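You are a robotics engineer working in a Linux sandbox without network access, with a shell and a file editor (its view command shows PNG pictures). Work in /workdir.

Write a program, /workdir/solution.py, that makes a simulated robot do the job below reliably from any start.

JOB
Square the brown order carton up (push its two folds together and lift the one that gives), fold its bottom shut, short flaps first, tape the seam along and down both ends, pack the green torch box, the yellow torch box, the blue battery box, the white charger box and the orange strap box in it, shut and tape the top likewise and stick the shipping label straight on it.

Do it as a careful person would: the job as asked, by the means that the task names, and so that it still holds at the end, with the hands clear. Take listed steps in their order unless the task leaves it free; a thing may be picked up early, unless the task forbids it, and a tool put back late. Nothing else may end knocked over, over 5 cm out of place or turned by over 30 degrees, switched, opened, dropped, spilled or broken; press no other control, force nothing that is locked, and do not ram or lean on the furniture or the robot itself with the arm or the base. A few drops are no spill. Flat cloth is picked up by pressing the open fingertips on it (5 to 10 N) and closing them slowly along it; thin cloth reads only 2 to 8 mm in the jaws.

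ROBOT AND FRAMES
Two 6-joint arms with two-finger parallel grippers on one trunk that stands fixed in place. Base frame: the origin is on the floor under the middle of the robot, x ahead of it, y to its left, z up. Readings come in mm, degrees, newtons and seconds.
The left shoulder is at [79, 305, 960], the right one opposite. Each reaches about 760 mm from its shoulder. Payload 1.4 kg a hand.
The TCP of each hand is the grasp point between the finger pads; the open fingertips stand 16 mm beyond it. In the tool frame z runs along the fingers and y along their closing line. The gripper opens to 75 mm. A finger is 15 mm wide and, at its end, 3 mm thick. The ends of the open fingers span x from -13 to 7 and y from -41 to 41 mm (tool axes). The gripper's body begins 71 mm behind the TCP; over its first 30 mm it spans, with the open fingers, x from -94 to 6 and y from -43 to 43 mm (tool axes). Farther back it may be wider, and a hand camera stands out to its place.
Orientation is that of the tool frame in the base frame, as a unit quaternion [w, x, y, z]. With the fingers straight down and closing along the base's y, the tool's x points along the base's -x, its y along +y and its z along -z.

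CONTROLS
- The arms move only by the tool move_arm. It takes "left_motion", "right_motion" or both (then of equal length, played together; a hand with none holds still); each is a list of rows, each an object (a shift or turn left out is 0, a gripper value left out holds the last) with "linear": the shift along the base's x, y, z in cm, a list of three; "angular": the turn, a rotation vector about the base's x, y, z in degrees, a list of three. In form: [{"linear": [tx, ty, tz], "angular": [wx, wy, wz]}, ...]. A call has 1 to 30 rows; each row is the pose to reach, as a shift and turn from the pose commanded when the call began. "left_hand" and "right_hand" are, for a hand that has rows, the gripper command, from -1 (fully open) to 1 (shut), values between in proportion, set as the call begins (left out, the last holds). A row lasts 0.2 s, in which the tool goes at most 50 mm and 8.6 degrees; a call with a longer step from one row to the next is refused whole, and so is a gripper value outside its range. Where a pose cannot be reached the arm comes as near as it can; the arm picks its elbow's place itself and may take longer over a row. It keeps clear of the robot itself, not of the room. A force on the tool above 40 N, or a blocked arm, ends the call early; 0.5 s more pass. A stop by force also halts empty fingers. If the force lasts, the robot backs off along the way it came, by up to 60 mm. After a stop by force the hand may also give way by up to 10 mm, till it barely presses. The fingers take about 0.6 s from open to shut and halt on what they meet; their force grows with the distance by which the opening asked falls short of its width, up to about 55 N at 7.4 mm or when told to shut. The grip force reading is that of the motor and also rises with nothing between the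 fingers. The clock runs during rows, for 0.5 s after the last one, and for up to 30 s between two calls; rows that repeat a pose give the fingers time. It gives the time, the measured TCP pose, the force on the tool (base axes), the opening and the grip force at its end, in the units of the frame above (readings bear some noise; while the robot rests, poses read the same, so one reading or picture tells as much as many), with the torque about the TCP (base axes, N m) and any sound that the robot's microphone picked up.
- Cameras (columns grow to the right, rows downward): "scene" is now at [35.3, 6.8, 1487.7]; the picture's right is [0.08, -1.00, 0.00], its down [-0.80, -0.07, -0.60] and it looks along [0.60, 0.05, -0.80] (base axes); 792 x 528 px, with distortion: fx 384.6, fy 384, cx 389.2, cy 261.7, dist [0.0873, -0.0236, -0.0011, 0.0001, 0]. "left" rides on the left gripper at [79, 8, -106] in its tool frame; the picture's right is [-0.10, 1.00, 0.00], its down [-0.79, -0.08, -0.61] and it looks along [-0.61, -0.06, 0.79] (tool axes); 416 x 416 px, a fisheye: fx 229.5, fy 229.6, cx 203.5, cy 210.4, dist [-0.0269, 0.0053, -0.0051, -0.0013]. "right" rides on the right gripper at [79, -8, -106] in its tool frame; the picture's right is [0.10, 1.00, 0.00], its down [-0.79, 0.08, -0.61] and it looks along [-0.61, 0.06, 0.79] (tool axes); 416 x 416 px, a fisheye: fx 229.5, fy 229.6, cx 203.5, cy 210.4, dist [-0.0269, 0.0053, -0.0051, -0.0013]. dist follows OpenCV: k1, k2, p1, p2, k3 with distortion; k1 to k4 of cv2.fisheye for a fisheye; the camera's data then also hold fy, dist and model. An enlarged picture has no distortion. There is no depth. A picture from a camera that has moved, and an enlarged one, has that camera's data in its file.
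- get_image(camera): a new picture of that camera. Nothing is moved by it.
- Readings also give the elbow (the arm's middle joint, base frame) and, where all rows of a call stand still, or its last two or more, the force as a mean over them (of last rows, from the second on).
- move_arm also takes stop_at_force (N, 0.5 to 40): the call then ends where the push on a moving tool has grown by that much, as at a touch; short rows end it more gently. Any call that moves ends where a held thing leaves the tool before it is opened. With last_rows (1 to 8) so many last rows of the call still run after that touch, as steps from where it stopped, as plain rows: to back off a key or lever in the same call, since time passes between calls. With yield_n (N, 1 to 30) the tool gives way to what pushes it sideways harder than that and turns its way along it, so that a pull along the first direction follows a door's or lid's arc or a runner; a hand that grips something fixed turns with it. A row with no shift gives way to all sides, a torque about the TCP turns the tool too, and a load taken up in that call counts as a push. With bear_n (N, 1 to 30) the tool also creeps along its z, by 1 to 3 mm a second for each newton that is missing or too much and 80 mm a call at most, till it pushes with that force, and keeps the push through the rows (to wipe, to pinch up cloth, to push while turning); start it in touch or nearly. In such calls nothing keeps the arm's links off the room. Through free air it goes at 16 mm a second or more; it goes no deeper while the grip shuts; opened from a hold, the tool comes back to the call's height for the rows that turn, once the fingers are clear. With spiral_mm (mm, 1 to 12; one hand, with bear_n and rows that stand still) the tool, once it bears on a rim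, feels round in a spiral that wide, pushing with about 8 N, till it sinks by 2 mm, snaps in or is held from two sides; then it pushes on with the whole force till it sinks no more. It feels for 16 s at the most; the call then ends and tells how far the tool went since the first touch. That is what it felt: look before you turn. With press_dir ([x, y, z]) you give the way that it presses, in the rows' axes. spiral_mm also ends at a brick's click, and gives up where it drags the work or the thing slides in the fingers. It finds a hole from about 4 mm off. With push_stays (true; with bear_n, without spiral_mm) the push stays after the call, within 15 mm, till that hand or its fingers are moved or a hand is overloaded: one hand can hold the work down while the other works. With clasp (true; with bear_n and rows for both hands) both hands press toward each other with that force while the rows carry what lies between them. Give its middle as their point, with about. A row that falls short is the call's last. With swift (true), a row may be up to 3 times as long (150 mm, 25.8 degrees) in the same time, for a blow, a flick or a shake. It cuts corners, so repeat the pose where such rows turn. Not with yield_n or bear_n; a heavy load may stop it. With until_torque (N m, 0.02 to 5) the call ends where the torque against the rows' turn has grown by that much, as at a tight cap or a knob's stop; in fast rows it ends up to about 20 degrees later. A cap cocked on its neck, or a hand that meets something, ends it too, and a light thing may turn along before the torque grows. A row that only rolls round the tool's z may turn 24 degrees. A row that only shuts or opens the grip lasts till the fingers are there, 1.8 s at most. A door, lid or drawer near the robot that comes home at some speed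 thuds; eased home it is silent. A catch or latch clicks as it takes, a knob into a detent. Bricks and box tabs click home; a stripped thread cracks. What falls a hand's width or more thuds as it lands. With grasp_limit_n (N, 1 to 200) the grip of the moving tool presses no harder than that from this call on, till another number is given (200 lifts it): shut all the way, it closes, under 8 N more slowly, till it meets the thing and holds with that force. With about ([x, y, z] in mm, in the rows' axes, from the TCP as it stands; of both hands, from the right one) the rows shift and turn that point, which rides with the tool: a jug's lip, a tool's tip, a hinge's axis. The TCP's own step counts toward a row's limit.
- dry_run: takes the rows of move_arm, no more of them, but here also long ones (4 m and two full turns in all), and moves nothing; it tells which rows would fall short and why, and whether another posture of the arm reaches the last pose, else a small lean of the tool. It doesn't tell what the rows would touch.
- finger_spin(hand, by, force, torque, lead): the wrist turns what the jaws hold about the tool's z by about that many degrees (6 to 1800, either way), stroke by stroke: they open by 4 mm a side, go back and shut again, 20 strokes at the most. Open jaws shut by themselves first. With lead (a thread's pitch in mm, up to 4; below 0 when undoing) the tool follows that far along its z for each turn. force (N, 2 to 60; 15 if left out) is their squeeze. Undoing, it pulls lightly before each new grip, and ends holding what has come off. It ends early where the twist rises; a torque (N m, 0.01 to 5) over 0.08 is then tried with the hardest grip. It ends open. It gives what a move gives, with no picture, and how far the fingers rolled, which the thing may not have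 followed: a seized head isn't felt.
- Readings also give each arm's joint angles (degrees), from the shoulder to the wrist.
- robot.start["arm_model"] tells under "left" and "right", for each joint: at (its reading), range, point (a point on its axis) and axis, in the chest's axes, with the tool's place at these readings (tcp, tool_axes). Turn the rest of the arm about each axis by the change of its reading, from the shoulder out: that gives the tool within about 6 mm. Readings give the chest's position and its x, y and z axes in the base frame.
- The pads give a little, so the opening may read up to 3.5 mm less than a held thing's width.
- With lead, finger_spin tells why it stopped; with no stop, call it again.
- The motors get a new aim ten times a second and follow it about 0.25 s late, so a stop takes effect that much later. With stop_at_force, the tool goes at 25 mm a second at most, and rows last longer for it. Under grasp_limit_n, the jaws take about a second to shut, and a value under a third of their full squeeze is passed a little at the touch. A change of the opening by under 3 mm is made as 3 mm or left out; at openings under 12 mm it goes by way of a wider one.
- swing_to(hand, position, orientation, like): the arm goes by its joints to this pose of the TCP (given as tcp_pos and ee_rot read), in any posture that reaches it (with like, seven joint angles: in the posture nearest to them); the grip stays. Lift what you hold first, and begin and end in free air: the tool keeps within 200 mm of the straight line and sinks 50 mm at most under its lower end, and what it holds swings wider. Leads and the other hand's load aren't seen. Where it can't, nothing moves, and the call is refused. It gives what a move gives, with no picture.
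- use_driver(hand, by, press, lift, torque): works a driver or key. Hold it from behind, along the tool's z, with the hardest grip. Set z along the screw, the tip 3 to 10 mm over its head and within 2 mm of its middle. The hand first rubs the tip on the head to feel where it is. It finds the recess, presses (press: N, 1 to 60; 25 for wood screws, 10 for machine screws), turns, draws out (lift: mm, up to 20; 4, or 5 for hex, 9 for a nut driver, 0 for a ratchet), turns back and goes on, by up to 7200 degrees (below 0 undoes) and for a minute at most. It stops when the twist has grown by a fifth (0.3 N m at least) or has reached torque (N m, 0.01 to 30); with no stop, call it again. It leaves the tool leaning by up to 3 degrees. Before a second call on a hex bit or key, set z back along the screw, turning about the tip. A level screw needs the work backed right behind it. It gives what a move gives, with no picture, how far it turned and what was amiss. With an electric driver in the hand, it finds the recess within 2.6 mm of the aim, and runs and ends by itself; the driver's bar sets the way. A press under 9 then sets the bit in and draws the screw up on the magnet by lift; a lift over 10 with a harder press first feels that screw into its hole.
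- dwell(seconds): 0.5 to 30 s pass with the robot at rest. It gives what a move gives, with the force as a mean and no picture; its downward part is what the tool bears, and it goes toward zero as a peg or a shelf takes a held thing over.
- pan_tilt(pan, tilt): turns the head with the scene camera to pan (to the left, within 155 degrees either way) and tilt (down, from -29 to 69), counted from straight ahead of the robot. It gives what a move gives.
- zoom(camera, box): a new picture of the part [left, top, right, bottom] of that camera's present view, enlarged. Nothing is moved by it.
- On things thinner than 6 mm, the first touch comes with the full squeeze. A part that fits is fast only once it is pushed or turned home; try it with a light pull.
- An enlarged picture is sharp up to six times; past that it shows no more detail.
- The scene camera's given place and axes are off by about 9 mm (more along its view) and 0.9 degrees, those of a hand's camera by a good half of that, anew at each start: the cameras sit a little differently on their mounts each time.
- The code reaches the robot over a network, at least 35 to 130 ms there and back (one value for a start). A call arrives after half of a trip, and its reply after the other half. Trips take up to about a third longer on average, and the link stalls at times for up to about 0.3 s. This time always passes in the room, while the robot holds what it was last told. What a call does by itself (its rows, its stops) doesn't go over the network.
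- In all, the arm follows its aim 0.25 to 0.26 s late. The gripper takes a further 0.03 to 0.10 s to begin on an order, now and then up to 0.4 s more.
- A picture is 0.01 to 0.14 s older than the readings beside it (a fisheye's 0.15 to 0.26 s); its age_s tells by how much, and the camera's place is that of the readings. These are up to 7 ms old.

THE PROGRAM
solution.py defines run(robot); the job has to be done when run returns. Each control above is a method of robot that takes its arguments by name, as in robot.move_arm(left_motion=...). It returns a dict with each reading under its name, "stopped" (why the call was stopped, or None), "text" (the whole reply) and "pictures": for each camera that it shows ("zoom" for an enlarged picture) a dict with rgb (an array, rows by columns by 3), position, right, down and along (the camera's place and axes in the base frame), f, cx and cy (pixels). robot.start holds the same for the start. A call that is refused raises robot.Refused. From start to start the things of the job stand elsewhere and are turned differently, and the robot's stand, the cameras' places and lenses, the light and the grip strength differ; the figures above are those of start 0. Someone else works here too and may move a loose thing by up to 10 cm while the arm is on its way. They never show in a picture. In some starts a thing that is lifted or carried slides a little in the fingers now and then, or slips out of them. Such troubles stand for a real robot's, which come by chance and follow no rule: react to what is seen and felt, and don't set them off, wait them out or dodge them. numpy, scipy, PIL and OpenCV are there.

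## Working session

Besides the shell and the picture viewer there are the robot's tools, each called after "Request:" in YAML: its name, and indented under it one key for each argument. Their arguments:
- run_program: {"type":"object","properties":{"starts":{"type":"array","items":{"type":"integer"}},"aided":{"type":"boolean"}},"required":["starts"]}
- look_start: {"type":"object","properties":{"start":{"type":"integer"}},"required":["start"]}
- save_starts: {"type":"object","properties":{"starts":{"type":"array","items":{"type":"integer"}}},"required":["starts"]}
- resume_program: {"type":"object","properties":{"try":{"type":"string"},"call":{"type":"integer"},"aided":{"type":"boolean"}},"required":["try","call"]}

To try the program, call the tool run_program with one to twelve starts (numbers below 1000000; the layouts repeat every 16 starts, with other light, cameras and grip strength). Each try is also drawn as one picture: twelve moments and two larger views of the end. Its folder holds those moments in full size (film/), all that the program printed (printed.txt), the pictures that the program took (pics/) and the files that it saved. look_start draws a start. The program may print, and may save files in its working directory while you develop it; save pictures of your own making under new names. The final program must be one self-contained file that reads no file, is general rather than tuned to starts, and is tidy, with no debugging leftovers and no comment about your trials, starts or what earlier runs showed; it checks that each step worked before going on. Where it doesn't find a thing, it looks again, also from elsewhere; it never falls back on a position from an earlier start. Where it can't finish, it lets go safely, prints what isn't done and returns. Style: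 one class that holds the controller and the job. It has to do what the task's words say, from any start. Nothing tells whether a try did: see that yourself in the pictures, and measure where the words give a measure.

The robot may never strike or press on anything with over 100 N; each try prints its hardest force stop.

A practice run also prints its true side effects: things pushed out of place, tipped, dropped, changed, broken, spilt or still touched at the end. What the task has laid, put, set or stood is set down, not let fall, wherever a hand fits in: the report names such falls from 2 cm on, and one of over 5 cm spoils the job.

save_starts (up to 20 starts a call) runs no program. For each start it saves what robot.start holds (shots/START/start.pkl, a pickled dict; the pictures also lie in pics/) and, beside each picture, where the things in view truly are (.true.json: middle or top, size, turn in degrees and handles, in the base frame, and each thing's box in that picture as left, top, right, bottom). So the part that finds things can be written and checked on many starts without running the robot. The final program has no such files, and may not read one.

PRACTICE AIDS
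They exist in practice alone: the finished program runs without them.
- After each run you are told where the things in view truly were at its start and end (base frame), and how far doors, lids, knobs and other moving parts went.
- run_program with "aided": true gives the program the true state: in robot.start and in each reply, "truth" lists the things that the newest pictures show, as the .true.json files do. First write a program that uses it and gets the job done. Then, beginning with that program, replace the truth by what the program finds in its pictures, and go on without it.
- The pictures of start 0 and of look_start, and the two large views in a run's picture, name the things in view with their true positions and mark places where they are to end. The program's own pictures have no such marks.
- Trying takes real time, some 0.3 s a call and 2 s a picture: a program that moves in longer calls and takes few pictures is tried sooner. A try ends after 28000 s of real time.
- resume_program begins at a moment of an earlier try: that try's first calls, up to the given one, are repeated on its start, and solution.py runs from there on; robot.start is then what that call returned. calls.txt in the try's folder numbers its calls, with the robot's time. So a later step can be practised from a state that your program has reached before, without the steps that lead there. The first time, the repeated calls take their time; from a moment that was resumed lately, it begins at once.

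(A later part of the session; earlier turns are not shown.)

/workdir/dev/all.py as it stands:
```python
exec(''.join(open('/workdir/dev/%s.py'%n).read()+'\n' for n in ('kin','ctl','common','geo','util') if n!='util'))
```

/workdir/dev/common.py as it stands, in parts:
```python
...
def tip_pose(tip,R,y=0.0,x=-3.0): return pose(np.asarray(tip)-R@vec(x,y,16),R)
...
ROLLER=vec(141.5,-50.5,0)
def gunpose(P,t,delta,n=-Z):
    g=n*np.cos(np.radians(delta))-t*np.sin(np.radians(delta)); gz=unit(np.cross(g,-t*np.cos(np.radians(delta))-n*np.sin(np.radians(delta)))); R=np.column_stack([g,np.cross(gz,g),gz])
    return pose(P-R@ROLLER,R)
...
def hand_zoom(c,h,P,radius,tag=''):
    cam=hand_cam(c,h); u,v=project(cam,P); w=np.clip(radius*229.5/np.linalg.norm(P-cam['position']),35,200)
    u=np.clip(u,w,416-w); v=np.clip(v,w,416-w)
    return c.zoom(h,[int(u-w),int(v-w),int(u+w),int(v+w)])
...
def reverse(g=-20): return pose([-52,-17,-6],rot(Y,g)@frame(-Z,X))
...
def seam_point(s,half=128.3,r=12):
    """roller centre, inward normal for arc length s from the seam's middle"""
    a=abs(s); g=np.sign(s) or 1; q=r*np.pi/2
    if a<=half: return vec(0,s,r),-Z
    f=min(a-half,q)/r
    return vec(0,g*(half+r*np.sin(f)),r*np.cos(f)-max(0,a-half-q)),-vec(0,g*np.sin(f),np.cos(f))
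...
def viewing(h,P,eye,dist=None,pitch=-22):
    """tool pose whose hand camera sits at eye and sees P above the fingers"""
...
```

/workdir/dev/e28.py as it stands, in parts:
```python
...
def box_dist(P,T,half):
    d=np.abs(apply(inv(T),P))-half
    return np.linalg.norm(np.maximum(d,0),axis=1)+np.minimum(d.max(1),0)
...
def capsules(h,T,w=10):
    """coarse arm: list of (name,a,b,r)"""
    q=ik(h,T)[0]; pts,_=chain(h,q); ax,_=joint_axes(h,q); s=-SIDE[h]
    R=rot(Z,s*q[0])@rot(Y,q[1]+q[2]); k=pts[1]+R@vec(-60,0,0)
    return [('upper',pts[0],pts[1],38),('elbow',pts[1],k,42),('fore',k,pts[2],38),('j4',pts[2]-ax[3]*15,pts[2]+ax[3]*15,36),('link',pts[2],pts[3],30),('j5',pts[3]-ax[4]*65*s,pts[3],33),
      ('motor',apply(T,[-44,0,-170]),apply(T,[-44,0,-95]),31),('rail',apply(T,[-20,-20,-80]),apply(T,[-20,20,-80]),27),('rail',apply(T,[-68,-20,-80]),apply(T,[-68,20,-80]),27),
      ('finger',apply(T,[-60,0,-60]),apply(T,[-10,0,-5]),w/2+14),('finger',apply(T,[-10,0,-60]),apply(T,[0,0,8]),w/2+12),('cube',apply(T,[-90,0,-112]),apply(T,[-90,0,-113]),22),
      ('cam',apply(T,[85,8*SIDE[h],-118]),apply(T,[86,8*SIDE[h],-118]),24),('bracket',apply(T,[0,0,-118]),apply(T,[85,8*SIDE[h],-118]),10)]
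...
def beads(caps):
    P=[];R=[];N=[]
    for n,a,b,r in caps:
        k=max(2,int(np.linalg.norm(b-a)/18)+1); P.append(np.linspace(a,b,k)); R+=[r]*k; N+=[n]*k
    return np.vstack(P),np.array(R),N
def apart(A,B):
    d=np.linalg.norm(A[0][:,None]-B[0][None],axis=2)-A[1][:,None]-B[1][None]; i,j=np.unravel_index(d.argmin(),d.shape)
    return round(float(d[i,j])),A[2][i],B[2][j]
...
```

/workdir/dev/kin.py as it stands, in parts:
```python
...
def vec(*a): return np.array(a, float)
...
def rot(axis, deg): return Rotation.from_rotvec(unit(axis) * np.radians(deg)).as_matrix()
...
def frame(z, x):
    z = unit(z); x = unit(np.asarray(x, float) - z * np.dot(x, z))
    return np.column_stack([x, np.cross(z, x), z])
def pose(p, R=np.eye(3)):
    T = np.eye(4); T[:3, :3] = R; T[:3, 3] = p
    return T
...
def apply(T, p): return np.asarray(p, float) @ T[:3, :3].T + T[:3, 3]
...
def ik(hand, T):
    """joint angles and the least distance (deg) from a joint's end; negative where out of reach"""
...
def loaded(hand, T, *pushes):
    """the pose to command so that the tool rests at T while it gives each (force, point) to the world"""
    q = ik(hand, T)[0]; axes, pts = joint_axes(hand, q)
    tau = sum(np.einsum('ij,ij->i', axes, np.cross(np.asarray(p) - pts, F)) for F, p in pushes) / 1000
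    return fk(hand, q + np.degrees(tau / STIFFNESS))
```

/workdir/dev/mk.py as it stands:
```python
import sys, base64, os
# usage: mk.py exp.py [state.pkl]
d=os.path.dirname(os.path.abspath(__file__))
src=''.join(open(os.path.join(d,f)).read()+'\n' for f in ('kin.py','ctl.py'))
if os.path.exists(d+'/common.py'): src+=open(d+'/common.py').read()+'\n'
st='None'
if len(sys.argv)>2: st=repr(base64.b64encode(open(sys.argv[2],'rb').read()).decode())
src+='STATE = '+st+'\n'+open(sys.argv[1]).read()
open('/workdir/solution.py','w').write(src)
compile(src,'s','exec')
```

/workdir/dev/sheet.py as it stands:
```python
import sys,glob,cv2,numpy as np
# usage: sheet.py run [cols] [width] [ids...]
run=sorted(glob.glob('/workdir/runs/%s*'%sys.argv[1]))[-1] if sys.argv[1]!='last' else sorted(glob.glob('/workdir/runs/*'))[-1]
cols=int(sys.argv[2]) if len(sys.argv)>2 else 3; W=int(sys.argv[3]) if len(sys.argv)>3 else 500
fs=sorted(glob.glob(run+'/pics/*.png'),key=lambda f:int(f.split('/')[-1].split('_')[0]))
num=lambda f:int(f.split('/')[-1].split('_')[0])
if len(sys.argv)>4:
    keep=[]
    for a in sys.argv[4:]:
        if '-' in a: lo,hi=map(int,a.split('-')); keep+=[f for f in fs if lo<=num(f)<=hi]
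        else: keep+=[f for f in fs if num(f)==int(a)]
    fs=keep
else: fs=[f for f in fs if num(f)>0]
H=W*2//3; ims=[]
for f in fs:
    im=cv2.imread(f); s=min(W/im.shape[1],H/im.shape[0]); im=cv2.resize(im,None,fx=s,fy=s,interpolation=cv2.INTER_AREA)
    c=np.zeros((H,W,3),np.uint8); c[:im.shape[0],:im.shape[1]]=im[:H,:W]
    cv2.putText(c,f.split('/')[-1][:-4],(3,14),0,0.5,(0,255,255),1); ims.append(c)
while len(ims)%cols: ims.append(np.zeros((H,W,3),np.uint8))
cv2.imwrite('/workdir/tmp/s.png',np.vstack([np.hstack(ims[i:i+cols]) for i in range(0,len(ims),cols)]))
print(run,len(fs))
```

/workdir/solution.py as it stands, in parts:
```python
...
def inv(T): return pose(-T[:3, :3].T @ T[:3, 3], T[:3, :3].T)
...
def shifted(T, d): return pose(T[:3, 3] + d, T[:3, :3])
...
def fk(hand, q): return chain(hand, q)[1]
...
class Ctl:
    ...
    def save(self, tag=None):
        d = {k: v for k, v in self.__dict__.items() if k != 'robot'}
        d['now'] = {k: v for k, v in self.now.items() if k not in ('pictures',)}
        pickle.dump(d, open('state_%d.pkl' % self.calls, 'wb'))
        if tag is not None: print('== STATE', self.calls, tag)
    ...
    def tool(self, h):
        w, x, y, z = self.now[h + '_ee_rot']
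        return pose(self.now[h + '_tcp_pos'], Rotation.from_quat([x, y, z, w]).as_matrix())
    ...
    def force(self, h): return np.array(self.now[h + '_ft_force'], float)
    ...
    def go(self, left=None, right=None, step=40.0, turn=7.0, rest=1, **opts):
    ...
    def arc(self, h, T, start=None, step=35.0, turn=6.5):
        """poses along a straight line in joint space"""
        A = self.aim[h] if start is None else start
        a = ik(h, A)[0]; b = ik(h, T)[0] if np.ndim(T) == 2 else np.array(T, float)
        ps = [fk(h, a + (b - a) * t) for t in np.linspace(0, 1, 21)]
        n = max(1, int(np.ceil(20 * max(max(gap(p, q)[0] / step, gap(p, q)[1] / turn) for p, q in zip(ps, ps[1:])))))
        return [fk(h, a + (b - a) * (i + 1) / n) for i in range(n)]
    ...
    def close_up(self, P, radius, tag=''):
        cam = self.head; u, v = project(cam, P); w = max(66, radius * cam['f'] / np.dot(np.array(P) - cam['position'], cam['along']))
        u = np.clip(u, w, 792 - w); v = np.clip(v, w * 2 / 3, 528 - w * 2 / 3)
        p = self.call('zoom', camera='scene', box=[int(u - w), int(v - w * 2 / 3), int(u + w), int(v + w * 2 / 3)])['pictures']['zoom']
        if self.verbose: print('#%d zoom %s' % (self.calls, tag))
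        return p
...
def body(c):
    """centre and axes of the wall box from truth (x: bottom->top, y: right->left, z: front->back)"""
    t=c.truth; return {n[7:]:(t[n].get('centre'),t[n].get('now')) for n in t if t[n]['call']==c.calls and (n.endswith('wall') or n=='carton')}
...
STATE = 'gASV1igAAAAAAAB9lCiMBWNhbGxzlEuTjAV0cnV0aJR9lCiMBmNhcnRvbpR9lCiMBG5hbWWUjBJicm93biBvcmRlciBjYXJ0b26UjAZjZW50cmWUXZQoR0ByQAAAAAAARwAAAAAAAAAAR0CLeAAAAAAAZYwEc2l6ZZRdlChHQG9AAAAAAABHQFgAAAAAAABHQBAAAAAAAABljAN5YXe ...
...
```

View /workdir/start0/pics/000_scene.png

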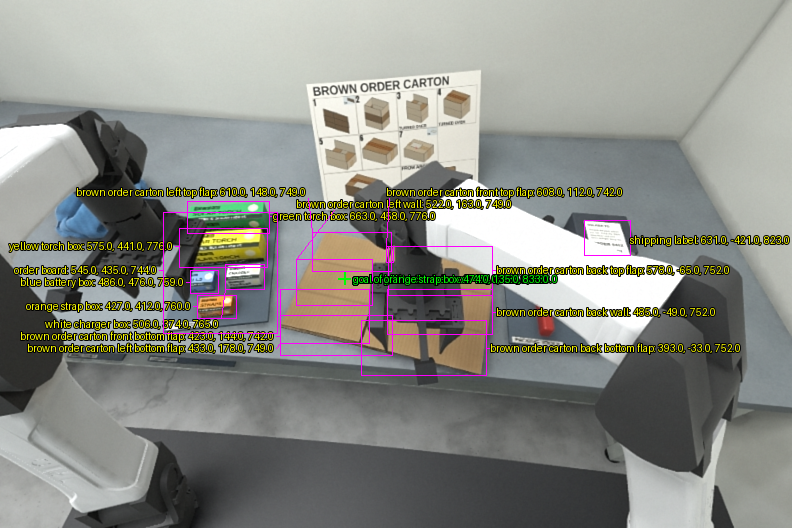

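```bash
cd /workdir && cat > tmp/opt2.py <<'EOF'
exec(open('/workdir/dev/all.py').read())
import sys
from scipy.optimize import differential_evolution
def gp(C,s,d,yo,ti):
    P,n=seam_point(s); return C@pose(P,rot(Z,yo)@rot(Y,ti))@gunpose(vec(0,0,0),Y,d),n
def arm(C,H,s,d,F,yo=0,ti=0):
    G,n=gp(C,s,d,yo,ti); return G,loaded('right',G@H,(Z*4.5,apply(G,[12,0,0])),(C[:3,:3]@n*F,apply(G,ROLLER)))
C=pose([388.5,-4.5,929],rot(Z,-3)); H=reverse(8)
def score(v,show=False):
    dE,yo,ti,px,py,tilt,az,roll=v
    caps=[]; ms=[]
    for s,d,F in ((135,dE,2),(150,dE,4),(195,dE,4)):
        G,T=arm(C,H,s,d,F,yo,ti); ms.append(ik('right',T)[1]); caps+=capsules('right',T,24)+capsules('right',G@H,24)
    R=frame(rot(Z,az)@rot(Y,-tilt)@-Z,rot(Z,az)@rot(Y,-tilt)@rot(Z,roll)@-X); T=tip_pose(apply(C,[px,py,0]),R); A=loaded('left',T,(-Z*8,T[:3,3]))
    ms.append(ik('left',A)[1])
    L=beads(capsules('left',A)+capsules('left',T)); cl=apart(L,beads(caps))
    B=beads([c for c in capsules('left',T) if c[0] in ('rail','cam','motor','cube')]); own=(box_dist(B[0],C@pose([0,0,-95]),vec(93,128,95))-B[1]).min()
    if show: print(v,cl,np.round(ms),round(own),ik('left',T)[0],ik('right',G@H)[0])
    return -min(cl[0],90)+8*sum(max(0,4-m) for m in ms)+3*max(0,5-own)
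r=differential_evolution(score,[(52,80),(-5,float(sys.argv[1])),(-10,10),(-75,60),(-100,60),(-10,70),(-90,60),(-130,130)],popsize=7,maxiter=45,seed=1,polish=False)
score(r.x,True)
EOF
(timeout 500 python3 tmp/opt2.py 14 & timeout 500 python3 tmp/opt2.py 2; wait)
```

```text
[ 61.   11.5  -3.  -20.9  39.9  37.9  -7.3  27.9] (36, 'upper', 'j4') [ 7.  4.  7. 53.] 52 [ 45.6   5.5 113.1  30.  112.4  59.9] [ 76.3  75.3  37.5 -36.6 150.1 -73.7]
[ 79.3  -4.8  -6.    1.1 -31.5  39.3 -58.5 -68.8] (59, 'upper', 'j5') [ 0.  0.  0. 42.] 39 [ 48.   12.  110.5  18.7  83.3 -77. ] [  73.7   95.2   13.8  -43.8  162.  -104. ]
```

```bash
cd /workdir && cat > dev/e29.py <<'EOF'
H=reverse(8); C=pose([384.5+4,-4.5,929],rot(Z,-3))
def gun_at(y,z,d,yo=0): return C@pose([0,y,z],rot(Z,yo)@rot(Y,-3))@gunpose(vec(0,0,0),Y,d)
def on(y,z,d,F=(0,0,0),yo=11.5):
    G=gun_at(y,z,d,yo)
    return loaded('right',G@H,(Z*4.5,apply(G,[12,0,0])),(C[:3,:3]@vec(*F),apply(G,ROLLER)))
az,tilt,roll=-7.3,38,28
PIN=tip_pose(apply(C,[-25,30,0]),frame(rot(Z,az)@rot(Y,-tilt)@-Z,rot(Z,az)@rot(Y,-tilt)@rot(Z,roll)@-X))
def run(robot):
    c=Ctl(robot,STATE); c.verbose=False
    def see(t,P=None,r=250):
        G=c.tool('right')@inv(H); Q=apply(G,ROLLER); c.close_up(vec(360,100,930) if P is None else P,r); b=body(c)
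        print('>>',c.calls,t,'roller',apply(inv(C),Q),b.get(''),c.truth['carton']['yaw'],b.get('left wall'),c.force('right'),c.force('left'))
    c.go(right=on(128,12,61,(0,0,-3)),step=8,turn=4); see('end')
    c.go(left=c.arc('left',shifted(PIN,Z*25)),grip={'left':0}); c.go(left=[PIN,loaded('left',PIN,(-Z*8,apply(PIN,[0,0,16])))],step=8); see('pinned')
    c.go(right=[on(137,8,61,(0,-1,-1)),on(142,-5,61,(0,-2,0))],step=8); see('edge')
    c.go(right=[on(142,-10,61,(0,-4.5,0))],step=8); see('-10')
    for z in (-25,-40,-55,-70): c.go(right=[on(142,z,61,(0,-4.5,0))],step=8); see(z)
    c.save()
EOF
ls runs/062_start9/*.pkl | tail -4; python3 dev/mk.py dev/e29.py runs/062_start9/state_147.pkl
python3 - <<'EOF'
exec(open('/workdir/solution.py').read()); exec(open('/workdir/dev/geo.py').read())
d=pickle.loads(base64.b64decode(STATE)); L=d['aim']['left']; print(ik('left',L),ik('right',d['aim']['right']))
R=on(128,12,61,(0,0,-3)); a=ik('left',L)[0]; b=ik('left',shifted(PIN,Z*25))[0]
for t in np.linspace(0,1,6): print(apart(beads(capsules('left',fk('left',a+(b-a)*t))),beads(capsules('right',R,24))))
A=loaded('left',PIN,(-Z*8,apply(PIN,[0,0,16])))
for R in [on(128,12,61,(0,0,-3)),on(137,8,61,(0,-1,-1)),on(142,-10,61,(0,-4.5,0)),on(142,-70,61,(0,-4.5,0))]: print(apart(beads(capsules('left',A)),beads(capsules('right',R,24))),ik('right',R)[1])
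EOF
```

```text
runs/062_start9/state_148.pkl
runs/062_start9/state_149.pkl
runs/062_start9/state_150.pkl
runs/062_start9/state_151.pkl
(array([ 52.,   0.,  78.,  58., 100., 104.]), np.float64(14.0)) (array([ 75.2,  53.7,  59.7, -33.4, 147.4, -62.2]), np.float64(28.597294738894604))
(54, 'upper', 'j4')
(37, 'cam', 'elbow')
(17, 'cam', 'elbow')
(21, 'cam', 'elbow')
(34, 'cam', 'elbow')
(42, 'upper', 'j5')
(33, 'upper', 'j5') 11.035599945644407
(35, 'upper', 'j5') 5.3842058549216345
(39, 'j4', 'fore') 3.9402022943585675
(33, 'cam', 'fore') 6.872977130095967
```

```bash
cd /workdir && python3 - <<'EOF'
exec(open('/workdir/solution.py').read()); exec(open('/workdir/dev/geo.py').read())
R=on(128,12,61,(0,0,-3)); b=ik('left',shifted(PIN,Z*25))[0]; print(b)
a=vec(52,0,78,58,100,104)
for m in ([50,-3,85,40,105,60],[48,-5,90,35,110,60],[46,-5,85,30,112,60],[46,-8,95,25,112,60]):
  m=np.array(m,float); print(m)
  for p,q in ((a,m),(m,b)):
    print([apart(beads(capsules('left',fk('left',p+(q-p)*t))),beads(capsules('right',R,24)))[0] for t in np.linspace(0,1,6)])
EOF
```

```text
[ 47.3   5.2 107.5  36.3 113.3  61.5]
[ 50.  -3.  85.  40. 105.  60.]
[54, 55, 43, 32, 25, 25]
[25, 17, 18, 28, 43, 42]
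[ 48.  -5.  90.  35. 110.  60.]
[54, 55, 43, 34, 32, 36]
[36, 28, 28, 36, 47, 42]
[ 46.  -5.  85.  30. 112.  60.]
[54, 55, 57, 59, 60, 62]
[62, 58, 47, 44, 48, 42]
[ 46.  -8.  95.  25. 112.  60.]
[54, 56, 49, 45, 48, 55]
[55, 45, 40, 43, 49, 42]
```

```bash
cd /workdir && sed -i "s/c.go(left=c.arc('left',shifted(PIN,Z\*25)),grip/c.go(left=c.arc('left',[46,-5,85,30,112,60])); c.go(left=c.arc('left',shifted(PIN,Z*25)),grip/" dev/e29.py && python3 dev/mk.py dev/e29.py runs/062_start9/state_147.pkl && cat runs/062_start9/calls.txt | tail -12 | cut -c1-150
```

```text
140 220.3 s zoom
141 224.7 s move_arm
142 226.3 s move_arm
143 229.1 s move_arm
144 229.1 s zoom
145 233.3 s move_arm
146 235.5 s move_arm
147 235.5 s zoom
148 237.5 s move_arm
149 240.9 s move_arm
150 240.9 s zoom
151 241.7 s move_arm
```

Request:
resume_program:
  try: "062_start9"
  call: 147
  aided: true

```text
start 9: the program ran to its end; ended at 252 s after 18 calls; force stops 0; side effects: od gun is still touched; od carton front bottom is still touched; picture: runs/064_start9/film.png
truly, at the start (base frame, mm): brown order carton middle [399.0, 126.0, 742.0], turned -87.0 degrees; green torch box middle [551.0, 375.0, 776.0], turned -128.0 degrees; brown order carton inside top [357.0, 124.0, 833.0], turned -87.0 degrees; yellow torch box middle [480.0, 431.0, 776.0], turned -128.0 degrees; blue battery box middle [450.0, 521.0, 759.0], turned -128.0 degrees; white charger box middle [385.0, 440.0, 765.0], turned -128.0 degrees; orange strap box middle [363.0, 524.0, 760.0], turned -128.0 degrees; shipping label middle [488.0, -412.0, 823.0], turned -83.0 degrees; brown order carton back bottom flap middle [314.0, -58.0, 752.0], turned to 0.0 degrees (shut 90.0, open 0.0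); brown order carton front bottom flap middle [305.0, 122.0, 742.0], turned to 0.0 degrees (shut 90.0, open 0.0); brown order carton back wall middle [407.0, -54.0, 752.0], turned to 178.0 degrees (shut 90.0, open 0.0); brown order carton left bottom flap middle [308.0, 157.0, 749.0], turned to 0.0 degrees (shut 90.0, open 0.0); order board middle [457.0, 449.0, 744.0], turned -128.0 degrees; brown order carton left wall middle [397.0, 161.0, 749.0], turned to 2.0 degrees (shut 90.0, open 0.0); brown order carton back top flap middle [501.0, -49.0, 752.0], turned to 0.0 degrees (shut 90.0, open 0.0); brown order carton left top flap middle [487.0, 165.0, 749.0], turned to 0.0 degrees (shut 90.0, open 0.0)
truly, at the end (base frame, mm): brown order carton middle [292.0, 0.0, 879.0], turned -93.0 degrees; green torch box middle [551.0, 375.0, 776.0], turned -128.0 degrees; brown order carton inside top [383.0, -5.0, 921.0], turned -93.0 degrees; yellow torch box middle [480.0, 431.0, 776.0], turned -128.0 degrees; blue battery box middle [450.0, 521.0, 759.0], turned -128.0 degrees; white charger box middle [385.0, 440.0, 765.0], turned -128.0 degrees; orange strap box middle [363.0, 524.0, 760.0], turned -128.0 degrees; shipping label middle [488.0, -412.0, 823.0], turned -83.0 degrees; brown order carton front bottom flap middle [337.0, -2.0, 927.0], turned to 90.2 degrees (shut 90.0, open 0.0); brown order carton left bottom flap middle [389.0, 79.0, 923.0], turned to 90.0 degrees (shut 90.0, open 0.0); red tape gun middle [379.0, 219.0, 1023.0], turned -84.0 degrees; brown order carton back bottom flap middle [430.0, -1.0, 927.0], turned to 90.0 degrees (shut 90.0, open 0.0); brown order carton right bottom flap middle [378.0, -83.0, 923.0], turned to 90.0 degrees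 (shut 90.0, open 0.0); brown order carton left wall middle [390.0, 125.0, 879.0], turned to 91.8 degrees (shut 90.0, open 0.0); brown order carton back wall middle [475.0, -4.0, 879.0], turned to 88.2 degrees (shut 90.0, open 0.0); brown order carton front top flap middle [296.0, 0.0, 785.0], turned to 5.0 degrees (shut 90.0, open 0.0)
truly, parts that move: brown order carton back bottom flap turns from 90 (shut) to 0 (open) degrees: 0 at the start, 0 to 90.1 on the way, 90 at the end; brown order carton front bottom flap turns from 90 (shut) to 0 (open) degrees: 0 at the start, 0 to 90.2 on the way, 90.2 at the end; brown order carton back wall turns from 90 (shut) to 0 (open) degrees: 178 at the start, 88.2 to 178 on the way, 88.2 at the end; brown order carton left bottom flap turns from 90 (shut) to 0 (open) degrees: 0 at the start, 0 to 90 on the way, 90 at the end; brown order carton left wall turns from 90 (shut) to 0 (open) degrees: 2 at the start, 2 to 91.8 on the way, 91.8 at the end; brown order carton back top flap turns from 90 (shut) to 0 (open) degrees: 0 at the start, 0 to 0 on the way, 0 at the end; brown order carton left top flap turns from 90 (shut) to 0 (open) degrees: 0 at the start, 0 to 0 on the way, -0 at the end; brown order carton right bottom flap turns from 90 (shut) to 0 (open) degrees: 90 at the start, 89.9 to 90 on the way, 90 at the end
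>> 149 end roller [  2.5 126.4  15.5] ([291.0, 0.0, 879.0], None) -93.0 ([390.0, 125.0, 879.0], 91.8) [-1.2 -3.1 -1.6] [-0.5  0.2 -0.3]
>> 153 pinned roller [  2.5 126.9  15.1] ([291.0, 0.0, 879.0], None) -93.0 ([390.0, 125.0, 879.0], 91.8) [-0.4 -2.3 -2.6] [-0.7  0.1  6.8]
>> 155 edge roller [  3.9 127.1  15.7] ([292.0, 0.0, 879.0], None) -93.0 ([390.0, 125.0, 879.0], 91.8) [-0.3 -1.7 -2.7] [-0.4  1.2  8.9]
>> 157 -10 roller [ -3.2 108.8  15.8] ([292.0, 0.0, 879.0], None) -93.0 ([390.0, 125.0, 879.0], 91.8) [-1.1 -1.7 -3.2] [-0.4  1.2  9.1]
>> 159 -25 roller [ -2.4 103.9  14.9] ([292.0, 0.0, 879.0], None) -93.0 ([390.0, 125.0, 879.0], 91.8) [0.  2.1 0.8] [ 0.4 -0.1  8.1]
   ! ['heard: rip']
>> 161 -40 roller [ -1.6 102.7  13.9] ([292.0, 0.0, 879.0], None) -93.0 ([390.0, 125.0, 879.0], 91.8) [-0.5  1.7  1.6] [ 0.8 -0.5  7.5]
>> 163 -55 roller [  0.1 100.3  12.8] ([292.0, 0.0, 879.0], None) -93.0 ([390.0, 125.0, 879.0], 91.8) [-1.3 -0.9  3.7] [0.5 0.1 8.1]
>> 165 -70 roller [ 2.4 99.6 10.9] ([292.0, 0.0, 879.0], None) -93.0 ([390.0, 125.0, 879.0], 91.8) [-1.7 -0.5  5.4] [ 0.8 -0.6  6.7]
```

```bash
cd /workdir && python3 - <<'EOF'
s=open('dev/e29.py').read()
i=s.index("    c.go(right=on(128,12,61")
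s=s[:i]+'''    c.go(right=[on(138,12,61,(0,0,-4)),on(150,10,61,(0,0,-1)),on(152,-5,61,(0,0,0))],step=8); see('edge')
    c.go(right=[on(148,-22,61,(0,0,0))],step=8); see('-22')
    c.go(right=[on(142,-22,61,(0,-5,0))],step=8); see('press')
    for z in (-35,-50,-65,-80): c.go(right=[on(142,z,61,(0,-5,0))],step=8); see(z)
    c.save()
'''
open('dev/e30.py','w').write(s)
EOF
python3 dev/mk.py dev/e30.py runs/064_start9/state_153.pkl
```

```text
(no output)
```

Request:
resume_program:
  try: "064_start9"
  call: 153
  aided: true

```text
start 9: the program ran to its end; ended at 255 s after 14 calls; force stops 0; side effects: od gun is still touched; od carton front bottom is still touched; picture: runs/065_start9/film.png
truly, at the start (base frame, mm): brown order carton middle [399.0, 126.0, 742.0], turned -87.0 degrees; green torch box middle [551.0, 375.0, 776.0], turned -128.0 degrees; brown order carton inside top [357.0, 124.0, 833.0], turned -87.0 degrees; yellow torch box middle [480.0, 431.0, 776.0], turned -128.0 degrees; blue battery box middle [450.0, 521.0, 759.0], turned -128.0 degrees; white charger box middle [385.0, 440.0, 765.0], turned -128.0 degrees; orange strap box middle [363.0, 524.0, 760.0], turned -128.0 degrees; shipping label middle [488.0, -412.0, 823.0], turned -83.0 degrees; brown order carton back bottom flap middle [314.0, -58.0, 752.0], turned to 0.0 degrees (shut 90.0, open 0.0); brown order carton front bottom flap middle [305.0, 122.0, 742.0], turned to 0.0 degrees (shut 90.0, open 0.0); brown order carton back wall middle [407.0, -54.0, 752.0], turned to 178.0 degrees (shut 90.0, open 0.0); brown order carton left bottom flap middle [308.0, 157.0, 749.0], turned to 0.0 degrees (shut 90.0, open 0.0); order board middle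 [457.0, 449.0, 744.0], turned -128.0 degrees; brown order carton left wall middle [397.0, 161.0, 749.0], turned to 2.0 degrees (shut 90.0, open 0.0); brown order carton back top flap middle [501.0, -49.0, 752.0], turned to 0.0 degrees (shut 90.0, open 0.0); brown order carton left top flap middle [487.0, 165.0, 749.0], turned to 0.0 degrees (shut 90.0, open 0.0)
truly, at the end (base frame, mm): brown order carton middle [291.0, -2.0, 879.0], turned -94.0 degrees; green torch box middle [551.0, 375.0, 776.0], turned -128.0 degrees; brown order carton inside top [383.0, -8.0, 921.0], turned -94.0 degrees; yellow torch box middle [480.0, 431.0, 776.0], turned -128.0 degrees; blue battery box middle [450.0, 521.0, 759.0], turned -128.0 degrees; white charger box middle [385.0, 440.0, 765.0], turned -128.0 degrees; orange strap box middle [363.0, 524.0, 760.0], turned -128.0 degrees; shipping label middle [488.0, -412.0, 823.0], turned -83.0 degrees; brown order carton front bottom flap middle [337.0, -5.0, 927.0], turned to 90.2 degrees (shut 90.0, open 0.0); brown order carton left bottom flap middle [390.0, 76.0, 923.0], turned to 89.9 degrees (shut 90.0, open 0.0); red tape gun middle [376.0, 233.0, 967.0], turned -79.0 degrees; brown order carton back bottom flap middle [429.0, -5.0, 927.0], turned to 90.0 degrees (shut 90.0, open 0.0); brown order carton right bottom flap middle [376.0, -86.0, 923.0], turned to 89.9 degrees (shut 90.0, open 0.0); brown order carton left wall middle [391.0, 121.0, 879.0], turned to 91.8 degrees (shut 90.0, open 0.0); brown order carton back wall middle [475.0, -9.0, 879.0], turned to 88.2 degrees (shut 90.0, open 0.0); brown order carton front top flap middle [295.0, -2.0, 785.0], turned to 4.2 degrees (shut 90.0, open 0.0)
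truly, parts that move: brown order carton back bottom flap turns from 90 (shut) to 0 (open) degrees: 0 at the start, 0 to 90.1 on the way, 90 at the end; brown order carton front bottom flap turns from 90 (shut) to 0 (open) degrees: 0 at the start, 0 to 90.2 on the way, 90.2 at the end; brown order carton back wall turns from 90 (shut) to 0 (open) degrees: 178 at the start, 88.2 to 178 on the way, 88.2 at the end; brown order carton left bottom flap turns from 90 (shut) to 0 (open) degrees: 0 at the start, 0 to 90 on the way, 89.9 at the end; brown order carton left wall turns from 90 (shut) to 0 (open) degrees: 2 at the start, 2 to 91.8 on the way, 91.8 at the end; brown order carton back top flap turns from 90 (shut) to 0 (open) degrees: 0 at the start, 0 to 0 on the way, 0 at the end; brown order carton left top flap turns from 90 (shut) to 0 (open) degrees: 0 at the start, 0 to 0 on the way, 0 at the end; brown order carton right bottom flap turns from 90 (shut) to 0 (open) degrees: 90 at the start, 89.9 to 90 on the way, 89.9 at the end
   margin right 0.009653877998800908
>> 155 edge roller [  2.3 148.2   1.2] ([292.0, 0.0, 879.0], None) -93.0 ([390.0, 125.0, 879.0], 91.8) [-1.  -2.  -3.8] [-0.5  0.8  7.3]
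   margin right 0.34343738422827524
>> 157 -22 roller [  2.7 149.9 -17.5] ([292.0, 0.0, 879.0], None) -93.0 ([390.0, 125.0, 879.0], 91.8) [ 0.2 -1.5 -3.9] [-0.2  0.5  7.2]
   ! ['heard: rip']
>> 159 press roller [  2.3 138.7 -18.7] ([291.0, -2.0, 879.0], None) -94.0 ([391.0, 121.0, 879.0], 91.8) [-0.5 -0.5 -4.9] [ 0.5 -0.7  5.9]
>> 161 -35 roller [  1.8 138.3 -25.7] ([291.0, -2.0, 879.0], None) -94.0 ([391.0, 121.0, 879.0], 91.8) [ 0.1  3.8 -3.5] [ 1.7 -0.8  6.2]
   ! ['heard: rip']
>> 163 -50 roller [  1.9 139.  -44.1] ([291.0, -2.0, 879.0], None) -94.0 ([391.0, 121.0, 879.0], 91.8) [ 0.2  5.5 -3.2] [ 0.1 -0.2  7.4]
>> 165 -65 roller [  1.7 139.2 -56.4] ([291.0, -2.0, 879.0], None) -94.0 ([391.0, 121.0, 879.0], 91.8) [ 0.2  3.  -3.3] [0.9 0.1 6.8]
>> 167 -80 roller [  1.6 139.4 -69.4] ([291.0, -2.0, 879.0], None) -94.0 ([391.0, 121.0, 879.0], 91.8) [-0.1  2.5 -2.7] [ 0.4 -0.1  6.7]
```

```bash
cd /workdir && python3 - <<'EOF'
s=open('dev/e29.py').read()
i=s.index("    c.go(right=on(128,12,61")
s=s[:i]+'''    for d in (50,42,35,28):
        c.go(right=[on(142,-80,d,(0,-3,0))],step=8); see(d)
    c.go(right=[on(160,-60,45),on(175,20,45),on(150,60,30)],step=15); see('off')
    c.go(left=shifted(PIN,Z*30)); c.go(left=c.arc('left',[46,-5,85,30,112,60])); c.go(left=c.arc('left',UP[1]))
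    c.go(right=on(-100,80,10,yo=0)); see('gone')
    c.go(left=c.arc('left',[-25,-15,80,50,90,0])); P=vec(390,125,900)
    c.go(left=c.arc('left',viewing('left',P,P+vec(-40,200,120)))); hand_zoom(c,'left',P,130)
    c.save()
UP=[[-25,-15,80,50,90,0],[-25,-10,55,60,90,0]]
'''
open('dev/e31.py','w').write(s)
EOF
python3 dev/mk.py dev/e31.py runs/065_start9/state_167.pkl
```

```text
(no output)
```

Request:
resume_program:
  try: "065_start9"
  call: 167
  aided: true

```text
start 9: the program crashed; ended at 261 s after 7 calls; force stops 0; side effects: od gun is still touched; od carton front bottom is still touched; picture: runs/066_start9/film.png
truly, at the start (base frame, mm): brown order carton middle [399.0, 126.0, 742.0], turned -87.0 degrees; green torch box middle [551.0, 375.0, 776.0], turned -128.0 degrees; brown order carton inside top [357.0, 124.0, 833.0], turned -87.0 degrees; yellow torch box middle [480.0, 431.0, 776.0], turned -128.0 degrees; blue battery box middle [450.0, 521.0, 759.0], turned -128.0 degrees; white charger box middle [385.0, 440.0, 765.0], turned -128.0 degrees; orange strap box middle [363.0, 524.0, 760.0], turned -128.0 degrees; shipping label middle [488.0, -412.0, 823.0], turned -83.0 degrees; brown order carton back bottom flap middle [314.0, -58.0, 752.0], turned to 0.0 degrees (shut 90.0, open 0.0); brown order carton front bottom flap middle [305.0, 122.0, 742.0], turned to 0.0 degrees (shut 90.0, open 0.0); brown order carton back wall middle [407.0, -54.0, 752.0], turned to 178.0 degrees (shut 90.0, open 0.0); brown order carton left bottom flap middle [308.0, 157.0, 749.0], turned to 0.0 degrees (shut 90.0, open 0.0); order board middle [457.0, 449.0, 744.0], turned -128.0 degrees; brown order carton left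 wall middle [397.0, 161.0, 749.0], turned to 2.0 degrees (shut 90.0, open 0.0); brown order carton back top flap middle [501.0, -49.0, 752.0], turned to 0.0 degrees (shut 90.0, open 0.0); brown order carton left top flap middle [487.0, 165.0, 749.0], turned to 0.0 degrees (shut 90.0, open 0.0)
truly, at the end (base frame, mm): brown order carton middle [291.0, -2.0, 879.0], turned -94.0 degrees; green torch box middle [551.0, 375.0, 776.0], turned -128.0 degrees; brown order carton inside top [383.0, -8.0, 921.0], turned -94.0 degrees; yellow torch box middle [480.0, 431.0, 776.0], turned -128.0 degrees; blue battery box middle [450.0, 521.0, 759.0], turned -128.0 degrees; white charger box middle [385.0, 440.0, 765.0], turned -128.0 degrees; orange strap box middle [363.0, 524.0, 760.0], turned -128.0 degrees; shipping label middle [488.0, -412.0, 823.0], turned -83.0 degrees; brown order carton front bottom flap middle [337.0, -5.0, 927.0], turned to 90.2 degrees (shut 90.0, open 0.0); brown order carton left bottom flap middle [390.0, 76.0, 923.0], turned to 89.9 degrees (shut 90.0, open 0.0); red tape gun middle [378.0, 187.0, 1005.0], turned -70.0 degrees; brown order carton back bottom flap middle [429.0, -6.0, 927.0], turned to 89.9 degrees (shut 90.0, open 0.0); brown order carton right bottom flap middle [376.0, -86.0, 923.0], turned to 89.9 degrees (shut 90.0, open 0.0); brown order carton left wall middle [392.0, 121.0, 879.0], turned to 91.8 degrees (shut 90.0, open 0.0); brown order carton back wall middle [475.0, -9.0, 879.0], turned to 88.2 degrees (shut 90.0, open 0.0); brown order carton front top flap middle [295.0, -2.0, 785.0], turned to 4.1 degrees (shut 90.0, open 0.0)
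truly, parts that move: brown order carton back bottom flap turns from 90 (shut) to 0 (open) degrees: 0 at the start, 0 to 90.1 on the way, 89.9 at the end; brown order carton front bottom flap turns from 90 (shut) to 0 (open) degrees: 0 at the start, 0 to 90.2 on the way, 90.2 at the end; brown order carton back wall turns from 90 (shut) to 0 (open) degrees: 178 at the start, 88.2 to 178 on the way, 88.2 at the end; brown order carton left bottom flap turns from 90 (shut) to 0 (open) degrees: 0 at the start, 0 to 89.9 on the way, 89.9 at the end; brown order carton left wall turns from 90 (shut) to 0 (open) degrees: 2 at the start, 2 to 91.8 on the way, 91.8 at the end; brown order carton back top flap turns from 90 (shut) to 0 (open) degrees: 0 at the start, 0 to 0 on the way, 0 at the end; brown order carton left top flap turns from 90 (shut) to 0 (open) degrees: 0 at the start, 0 to 0 on the way, 0 at the end; brown order carton right bottom flap turns from 90 (shut) to 0 (open) degrees: 89.9 at the start, 89.9 to 89.9 on the way, 89.9 at the end
>> 169 50 roller [  0.7 140.4 -78.5] ([291.0, -2.0, 879.0], None) -94.0 ([392.0, 121.0, 879.0], 91.8) [ 0.2  3.6 -5.1] [ 0.2 -0.1  7.6]
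>> 171 42 roller [  1.9 143.6 -70.2] ([291.0, -2.0, 879.0], None) -94.0 ([392.0, 121.0, 879.0], 91.8) [ 0.7  6.2 -3.1] [0.2 0.2 6.4]
>> 173 35 roller [  3.6 152.5 -64.9] ([291.0, -2.0, 879.0], None) -94.0 ([392.0, 121.0, 879.0], 91.8) [ 0.4  6.1 -1.6] [-0.2 -0.2  7.2]
   ! ['right hand out of reach, approached as far as the arm can: row 1 (row 1: the arm would meet the other arm; short by 8.0 mm and 2.0 degrees)']
stopped at call 174
```

```bash
cd /workdir && python3 - <<'EOF'
s=open('dev/e31.py').read()
s=s.replace('''    for d in (50,42,35,28):
        c.go(right=[on(142,-80,d,(0,-3,0))],step=8); see(d)
    c.go(right=[on(160,-60,45),on(175,20,45),on(150,60,30)],step=15); see('off')
''','''    for y,z,d in ((150,-75,48),(165,-70,48),(178,-65,46),(185,-45,46),(185,-10,46),(170,30,50),(150,60,55)):
        c.go(right=[on(y,z,d)],step=8); see(y)
''')
open('dev/e31.py','w').write(s)
EOF
python3 dev/mk.py dev/e31.py runs/066_start9/state_173.pkl
```

```text
(no output)
```

Request:
resume_program:
  try: "066_start9"
  call: 173
  aided: true

```text
start 9: the program crashed; ended at 269 s after 11 calls; force stops 0; side effects: od gun is still touched; od carton front bottom is still touched; picture: runs/067_start9/film.png
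truly, at the start (base frame, mm): brown order carton middle [399.0, 126.0, 742.0], turned -87.0 degrees; green torch box middle [551.0, 375.0, 776.0], turned -128.0 degrees; brown order carton inside top [357.0, 124.0, 833.0], turned -87.0 degrees; yellow torch box middle [480.0, 431.0, 776.0], turned -128.0 degrees; blue battery box middle [450.0, 521.0, 759.0], turned -128.0 degrees; white charger box middle [385.0, 440.0, 765.0], turned -128.0 degrees; orange strap box middle [363.0, 524.0, 760.0], turned -128.0 degrees; shipping label middle [488.0, -412.0, 823.0], turned -83.0 degrees; brown order carton back bottom flap middle [314.0, -58.0, 752.0], turned to 0.0 degrees (shut 90.0, open 0.0); brown order carton front bottom flap middle [305.0, 122.0, 742.0], turned to 0.0 degrees (shut 90.0, open 0.0); brown order carton back wall middle [407.0, -54.0, 752.0], turned to 178.0 degrees (shut 90.0, open 0.0); brown order carton left bottom flap middle [308.0, 157.0, 749.0], turned to 0.0 degrees (shut 90.0, open 0.0); order board middle [457.0, 449.0, 744.0], turned -128.0 degrees; brown order carton left wall middle [397.0, 161.0, 749.0], turned to 2.0 degrees (shut 90.0, open 0.0); brown order carton back top flap middle [501.0, -49.0, 752.0], turned to 0.0 degrees (shut 90.0, open 0.0); brown order carton left top flap middle [487.0, 165.0, 749.0], turned to 0.0 degrees (shut 90.0, open 0.0)
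truly, at the end (base frame, mm): brown order carton middle [291.0, -2.0, 879.0], turned -94.0 degrees; green torch box middle [551.0, 375.0, 776.0], turned -128.0 degrees; brown order carton inside top [383.0, -8.0, 921.0], turned -94.0 degrees; yellow torch box middle [480.0, 431.0, 776.0], turned -128.0 degrees; blue battery box middle [450.0, 521.0, 759.0], turned -128.0 degrees; white charger box middle [385.0, 440.0, 765.0], turned -128.0 degrees; orange strap box middle [363.0, 524.0, 760.0], turned -128.0 degrees; shipping label middle [488.0, -412.0, 823.0], turned -83.0 degrees; brown order carton front bottom flap middle [337.0, -5.0, 927.0], turned to 90.2 degrees (shut 90.0, open 0.0); brown order carton left bottom flap middle [390.0, 76.0, 923.0], turned to 89.9 degrees (shut 90.0, open 0.0); red tape gun middle [381.0, 236.0, 1064.0], turned -78.0 degrees; brown order carton back bottom flap middle [429.0, -6.0, 927.0], turned to 89.9 degrees (shut 90.0, open 0.0); brown order carton right bottom flap middle [376.0, -86.0, 923.0], turned to 89.9 degrees (shut 90.0, open 0.0); brown order carton left wall middle [392.0, 121.0, 879.0], turned to 91.8 degrees (shut 90.0, open 0.0); brown order carton back wall middle [475.0, -9.0, 879.0], turned to 88.2 degrees (shut 90.0, open 0.0); brown order carton front top flap middle [295.0, -2.0, 785.0], turned to 4.0 degrees (shut 90.0, open 0.0)
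truly, parts that move: brown order carton back bottom flap turns from 90 (shut) to 0 (open) degrees: 0 at the start, 0 to 90 on the way, 89.9 at the end; brown order carton front bottom flap turns from 90 (shut) to 0 (open) degrees: 0 at the start, 0 to 90.2 on the way, 90.2 at the end; brown order carton back wall turns from 90 (shut) to 0 (open) degrees: 178 at the start, 88.2 to 178 on the way, 88.2 at the end; brown order carton left bottom flap turns from 90 (shut) to 0 (open) degrees: 0 at the start, 0 to 89.9 on the way, 89.9 at the end; brown order carton left wall turns from 90 (shut) to 0 (open) degrees: 2 at the start, 2 to 91.8 on the way, 91.8 at the end; brown order carton back top flap turns from 90 (shut) to 0 (open) degrees: 0 at the start, 0 to 0 on the way, 0 at the end; brown order carton left top flap turns from 90 (shut) to 0 (open) degrees: 0 at the start, 0 to 0 on the way, 0 at the end; brown order carton right bottom flap turns from 90 (shut) to 0 (open) degrees: 89.9 at the start, 89.9 to 89.9 on the way, 89.9 at the end
>> 175 150 roller [  3.  152.6 -67.9] ([291.0, -2.0, 879.0], None) -94.0 ([392.0, 121.0, 879.0], 91.8) [-0.1 -2.5 -4.1] [0.  0.  7.8]
>> 177 165 roller [  2.8 166.7 -63.4] ([291.0, -2.0, 879.0], None) -94.0 ([392.0, 121.0, 879.0], 91.8) [-1.8 -3.5 -3.7] [-0.1  0.1  7.9]
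>> 179 178 roller [  3.9 178.9 -56.7] ([291.0, -2.0, 879.0], None) -94.0 ([392.0, 121.0, 879.0], 91.8) [-0.6 -2.5 -3.9] [-0.2  0.7  6.7]
   margin right 0.2798169603113706
>> 181 185 roller [  3.4 185.4 -37.4] ([291.0, -2.0, 879.0], None) -94.0 ([392.0, 121.0, 879.0], 91.8) [ 0.4  2.6 -3.9] [0.5 0.2 7.5]
   margin right 0.014660711080318833
>> 183 185 roller [  2.6 181.   -7.7] ([291.0, -2.0, 879.0], None) -94.0 ([392.0, 121.0, 879.0], 91.8) [-1.1 -2.1 -4.5] [-0.1  1.   7.3]
   margin right 0.014350316801937877
   ! ['right hand out of reach, approached as far as the arm can: row 3 (row 3: the arm would meet the other arm; short by 9.0 mm and 1.0 degrees)']
stopped at call 184
```

```bash
cd /workdir && python3 - <<'EOF'
s=open('dev/e31.py').read()
i=s.index("    for y,z,d in"); j=s.index("    c.go(left=shifted(PIN,Z*30))")
s=s[:i]+s[j:]
s=s.replace("c.go(right=on(-100,80,10,yo=0)); see('gone')","see('up'); c.go(right=on(150,50,50),step=15); see('x'); c.go(right=on(-100,80,10,yo=0)); see('gone')")
open('dev/e32.py','w').write(s)
EOF
python3 dev/mk.py dev/e32.py runs/067_start9/state_183.pkl
```

```text
(no output)
```

Request:
resume_program:
  try: "067_start9"
  call: 183
  aided: true

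```text
start 9: the program ran to its end; ended at 288 s after 11 calls; force stops 0; side effects: od gun is still touched; picture: runs/068_start9/film.png
truly, at the start (base frame, mm): brown order carton middle [399.0, 126.0, 742.0], turned -87.0 degrees; green torch box middle [551.0, 375.0, 776.0], turned -128.0 degrees; brown order carton inside top [357.0, 124.0, 833.0], turned -87.0 degrees; yellow torch box middle [480.0, 431.0, 776.0], turned -128.0 degrees; blue battery box middle [450.0, 521.0, 759.0], turned -128.0 degrees; white charger box middle [385.0, 440.0, 765.0], turned -128.0 degrees; orange strap box middle [363.0, 524.0, 760.0], turned -128.0 degrees; shipping label middle [488.0, -412.0, 823.0], turned -83.0 degrees; brown order carton back bottom flap middle [314.0, -58.0, 752.0], turned to 0.0 degrees (shut 90.0, open 0.0); brown order carton front bottom flap middle [305.0, 122.0, 742.0], turned to 0.0 degrees (shut 90.0, open 0.0); brown order carton back wall middle [407.0, -54.0, 752.0], turned to 178.0 degrees (shut 90.0, open 0.0); brown order carton left bottom flap middle [308.0, 157.0, 749.0], turned to 0.0 degrees (shut 90.0, open 0.0); order board middle [457.0, 449.0, 744.0], turned -128.0 degrees; brown order carton left wall middle [397.0, 161.0, 749.0], turned to 2.0 degrees (shut 90.0, open 0.0); brown order carton back top flap middle [501.0, -49.0, 752.0], turned to 0.0 degrees (shut 90.0, open 0.0); brown order carton left top flap middle [487.0, 165.0, 749.0], turned to 0.0 degrees (shut 90.0, open 0.0)
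truly, at the end (base frame, mm): brown order carton middle [291.0, -1.0, 879.0], turned -94.0 degrees; green torch box middle [551.0, 375.0, 776.0], turned -128.0 degrees; brown order carton inside top [382.0, -8.0, 921.0], turned -94.0 degrees; yellow torch box middle [480.0, 431.0, 776.0], turned -128.0 degrees; blue battery box middle [450.0, 521.0, 759.0], turned -128.0 degrees; white charger box middle [385.0, 440.0, 765.0], turned -128.0 degrees; orange strap box middle [363.0, 524.0, 760.0], turned -128.0 degrees; shipping label middle [488.0, -412.0, 823.0], turned -83.0 degrees; red tape gun middle [371.0, -129.0, 1164.0], turned -70.0 degrees; brown order carton left wall middle [392.0, 122.0, 879.0], turned to 91.8 degrees (shut 90.0, open 0.0); brown order carton left bottom flap middle [390.0, 76.0, 923.0], turned to 89.9 degrees (shut 90.0, open 0.0); brown order carton left top flap middle [392.0, 122.0, 789.0], turned to -0.0 degrees (shut 90.0, open 0.0); brown order carton front bottom flap middle [336.0, -5.0, 927.0], turned to 90.2 degrees (shut 90.0, open 0.0); brown order carton back bottom flap middle [429.0, -5.0, 927.0], turned to 89.9 degrees (shut 90.0, open 0.0); brown order carton back wall middle [474.0, -8.0, 879.0], turned to 88.2 degrees (shut 90.0, open 0.0); order board middle [457.0, 449.0, 744.0], turned -128.0 degrees
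truly, parts that move: brown order carton back bottom flap turns from 90 (shut) to 0 (open) degrees: 0 at the start, 0 to 90 on the way, 89.9 at the end; brown order carton front bottom flap turns from 90 (shut) to 0 (open) degrees: 0 at the start, 0 to 90.2 on the way, 90.2 at the end; brown order carton back wall turns from 90 (shut) to 0 (open) degrees: 178 at the start, 88.2 to 178 on the way, 88.2 at the end; brown order carton left bottom flap turns from 90 (shut) to 0 (open) degrees: 0 at the start, 0 to 89.9 on the way, 89.9 at the end; brown order carton left wall turns from 90 (shut) to 0 (open) degrees: 2 at the start, 2 to 91.8 on the way, 91.8 at the end; brown order carton back top flap turns from 90 (shut) to 0 (open) degrees: 0 at the start, 0 to 0 on the way, 0 at the end; brown order carton left top flap turns from 90 (shut) to 0 (open) degrees: 0 at the start, 0 to 0 on the way, -0 at the end; brown order carton right bottom flap turns from 90 (shut) to 0 (open) degrees: 89.9 at the start, 89.9 to 89.9 on the way, 89.9 at the end
>> 187 up roller [  2.3 181.5  -7.4] ([291.0, -1.0, 879.0], None) -94.0 ([392.0, 122.0, 879.0], 91.8) [-0.2  0.4 -3.8] [ 0.2 -0.4 -0.3]
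>> 189 x roller [  2.1 150.4  51.2] ([291.0, -1.0, 879.0], None) -94.0 ([392.0, 122.0, 879.0], 91.8) [ 0.   1.  -3.3] [ 0.7 -0.2 -0.2]
   ! ['heard: snap']
>> 191 gone roller [  3.3 -99.6  87. ] ([291.0, -1.0, 879.0], None) -94.0 ([392.0, 122.0, 879.0], 91.8) [-0.5  0.9 -3.8] [ 0.2  0.8 -0.3]
#194 zoom left
```

```bash
cd /workdir && python3 dev/sheet.py last 2 700
```

```text
/workdir/runs/068_start9 5
```

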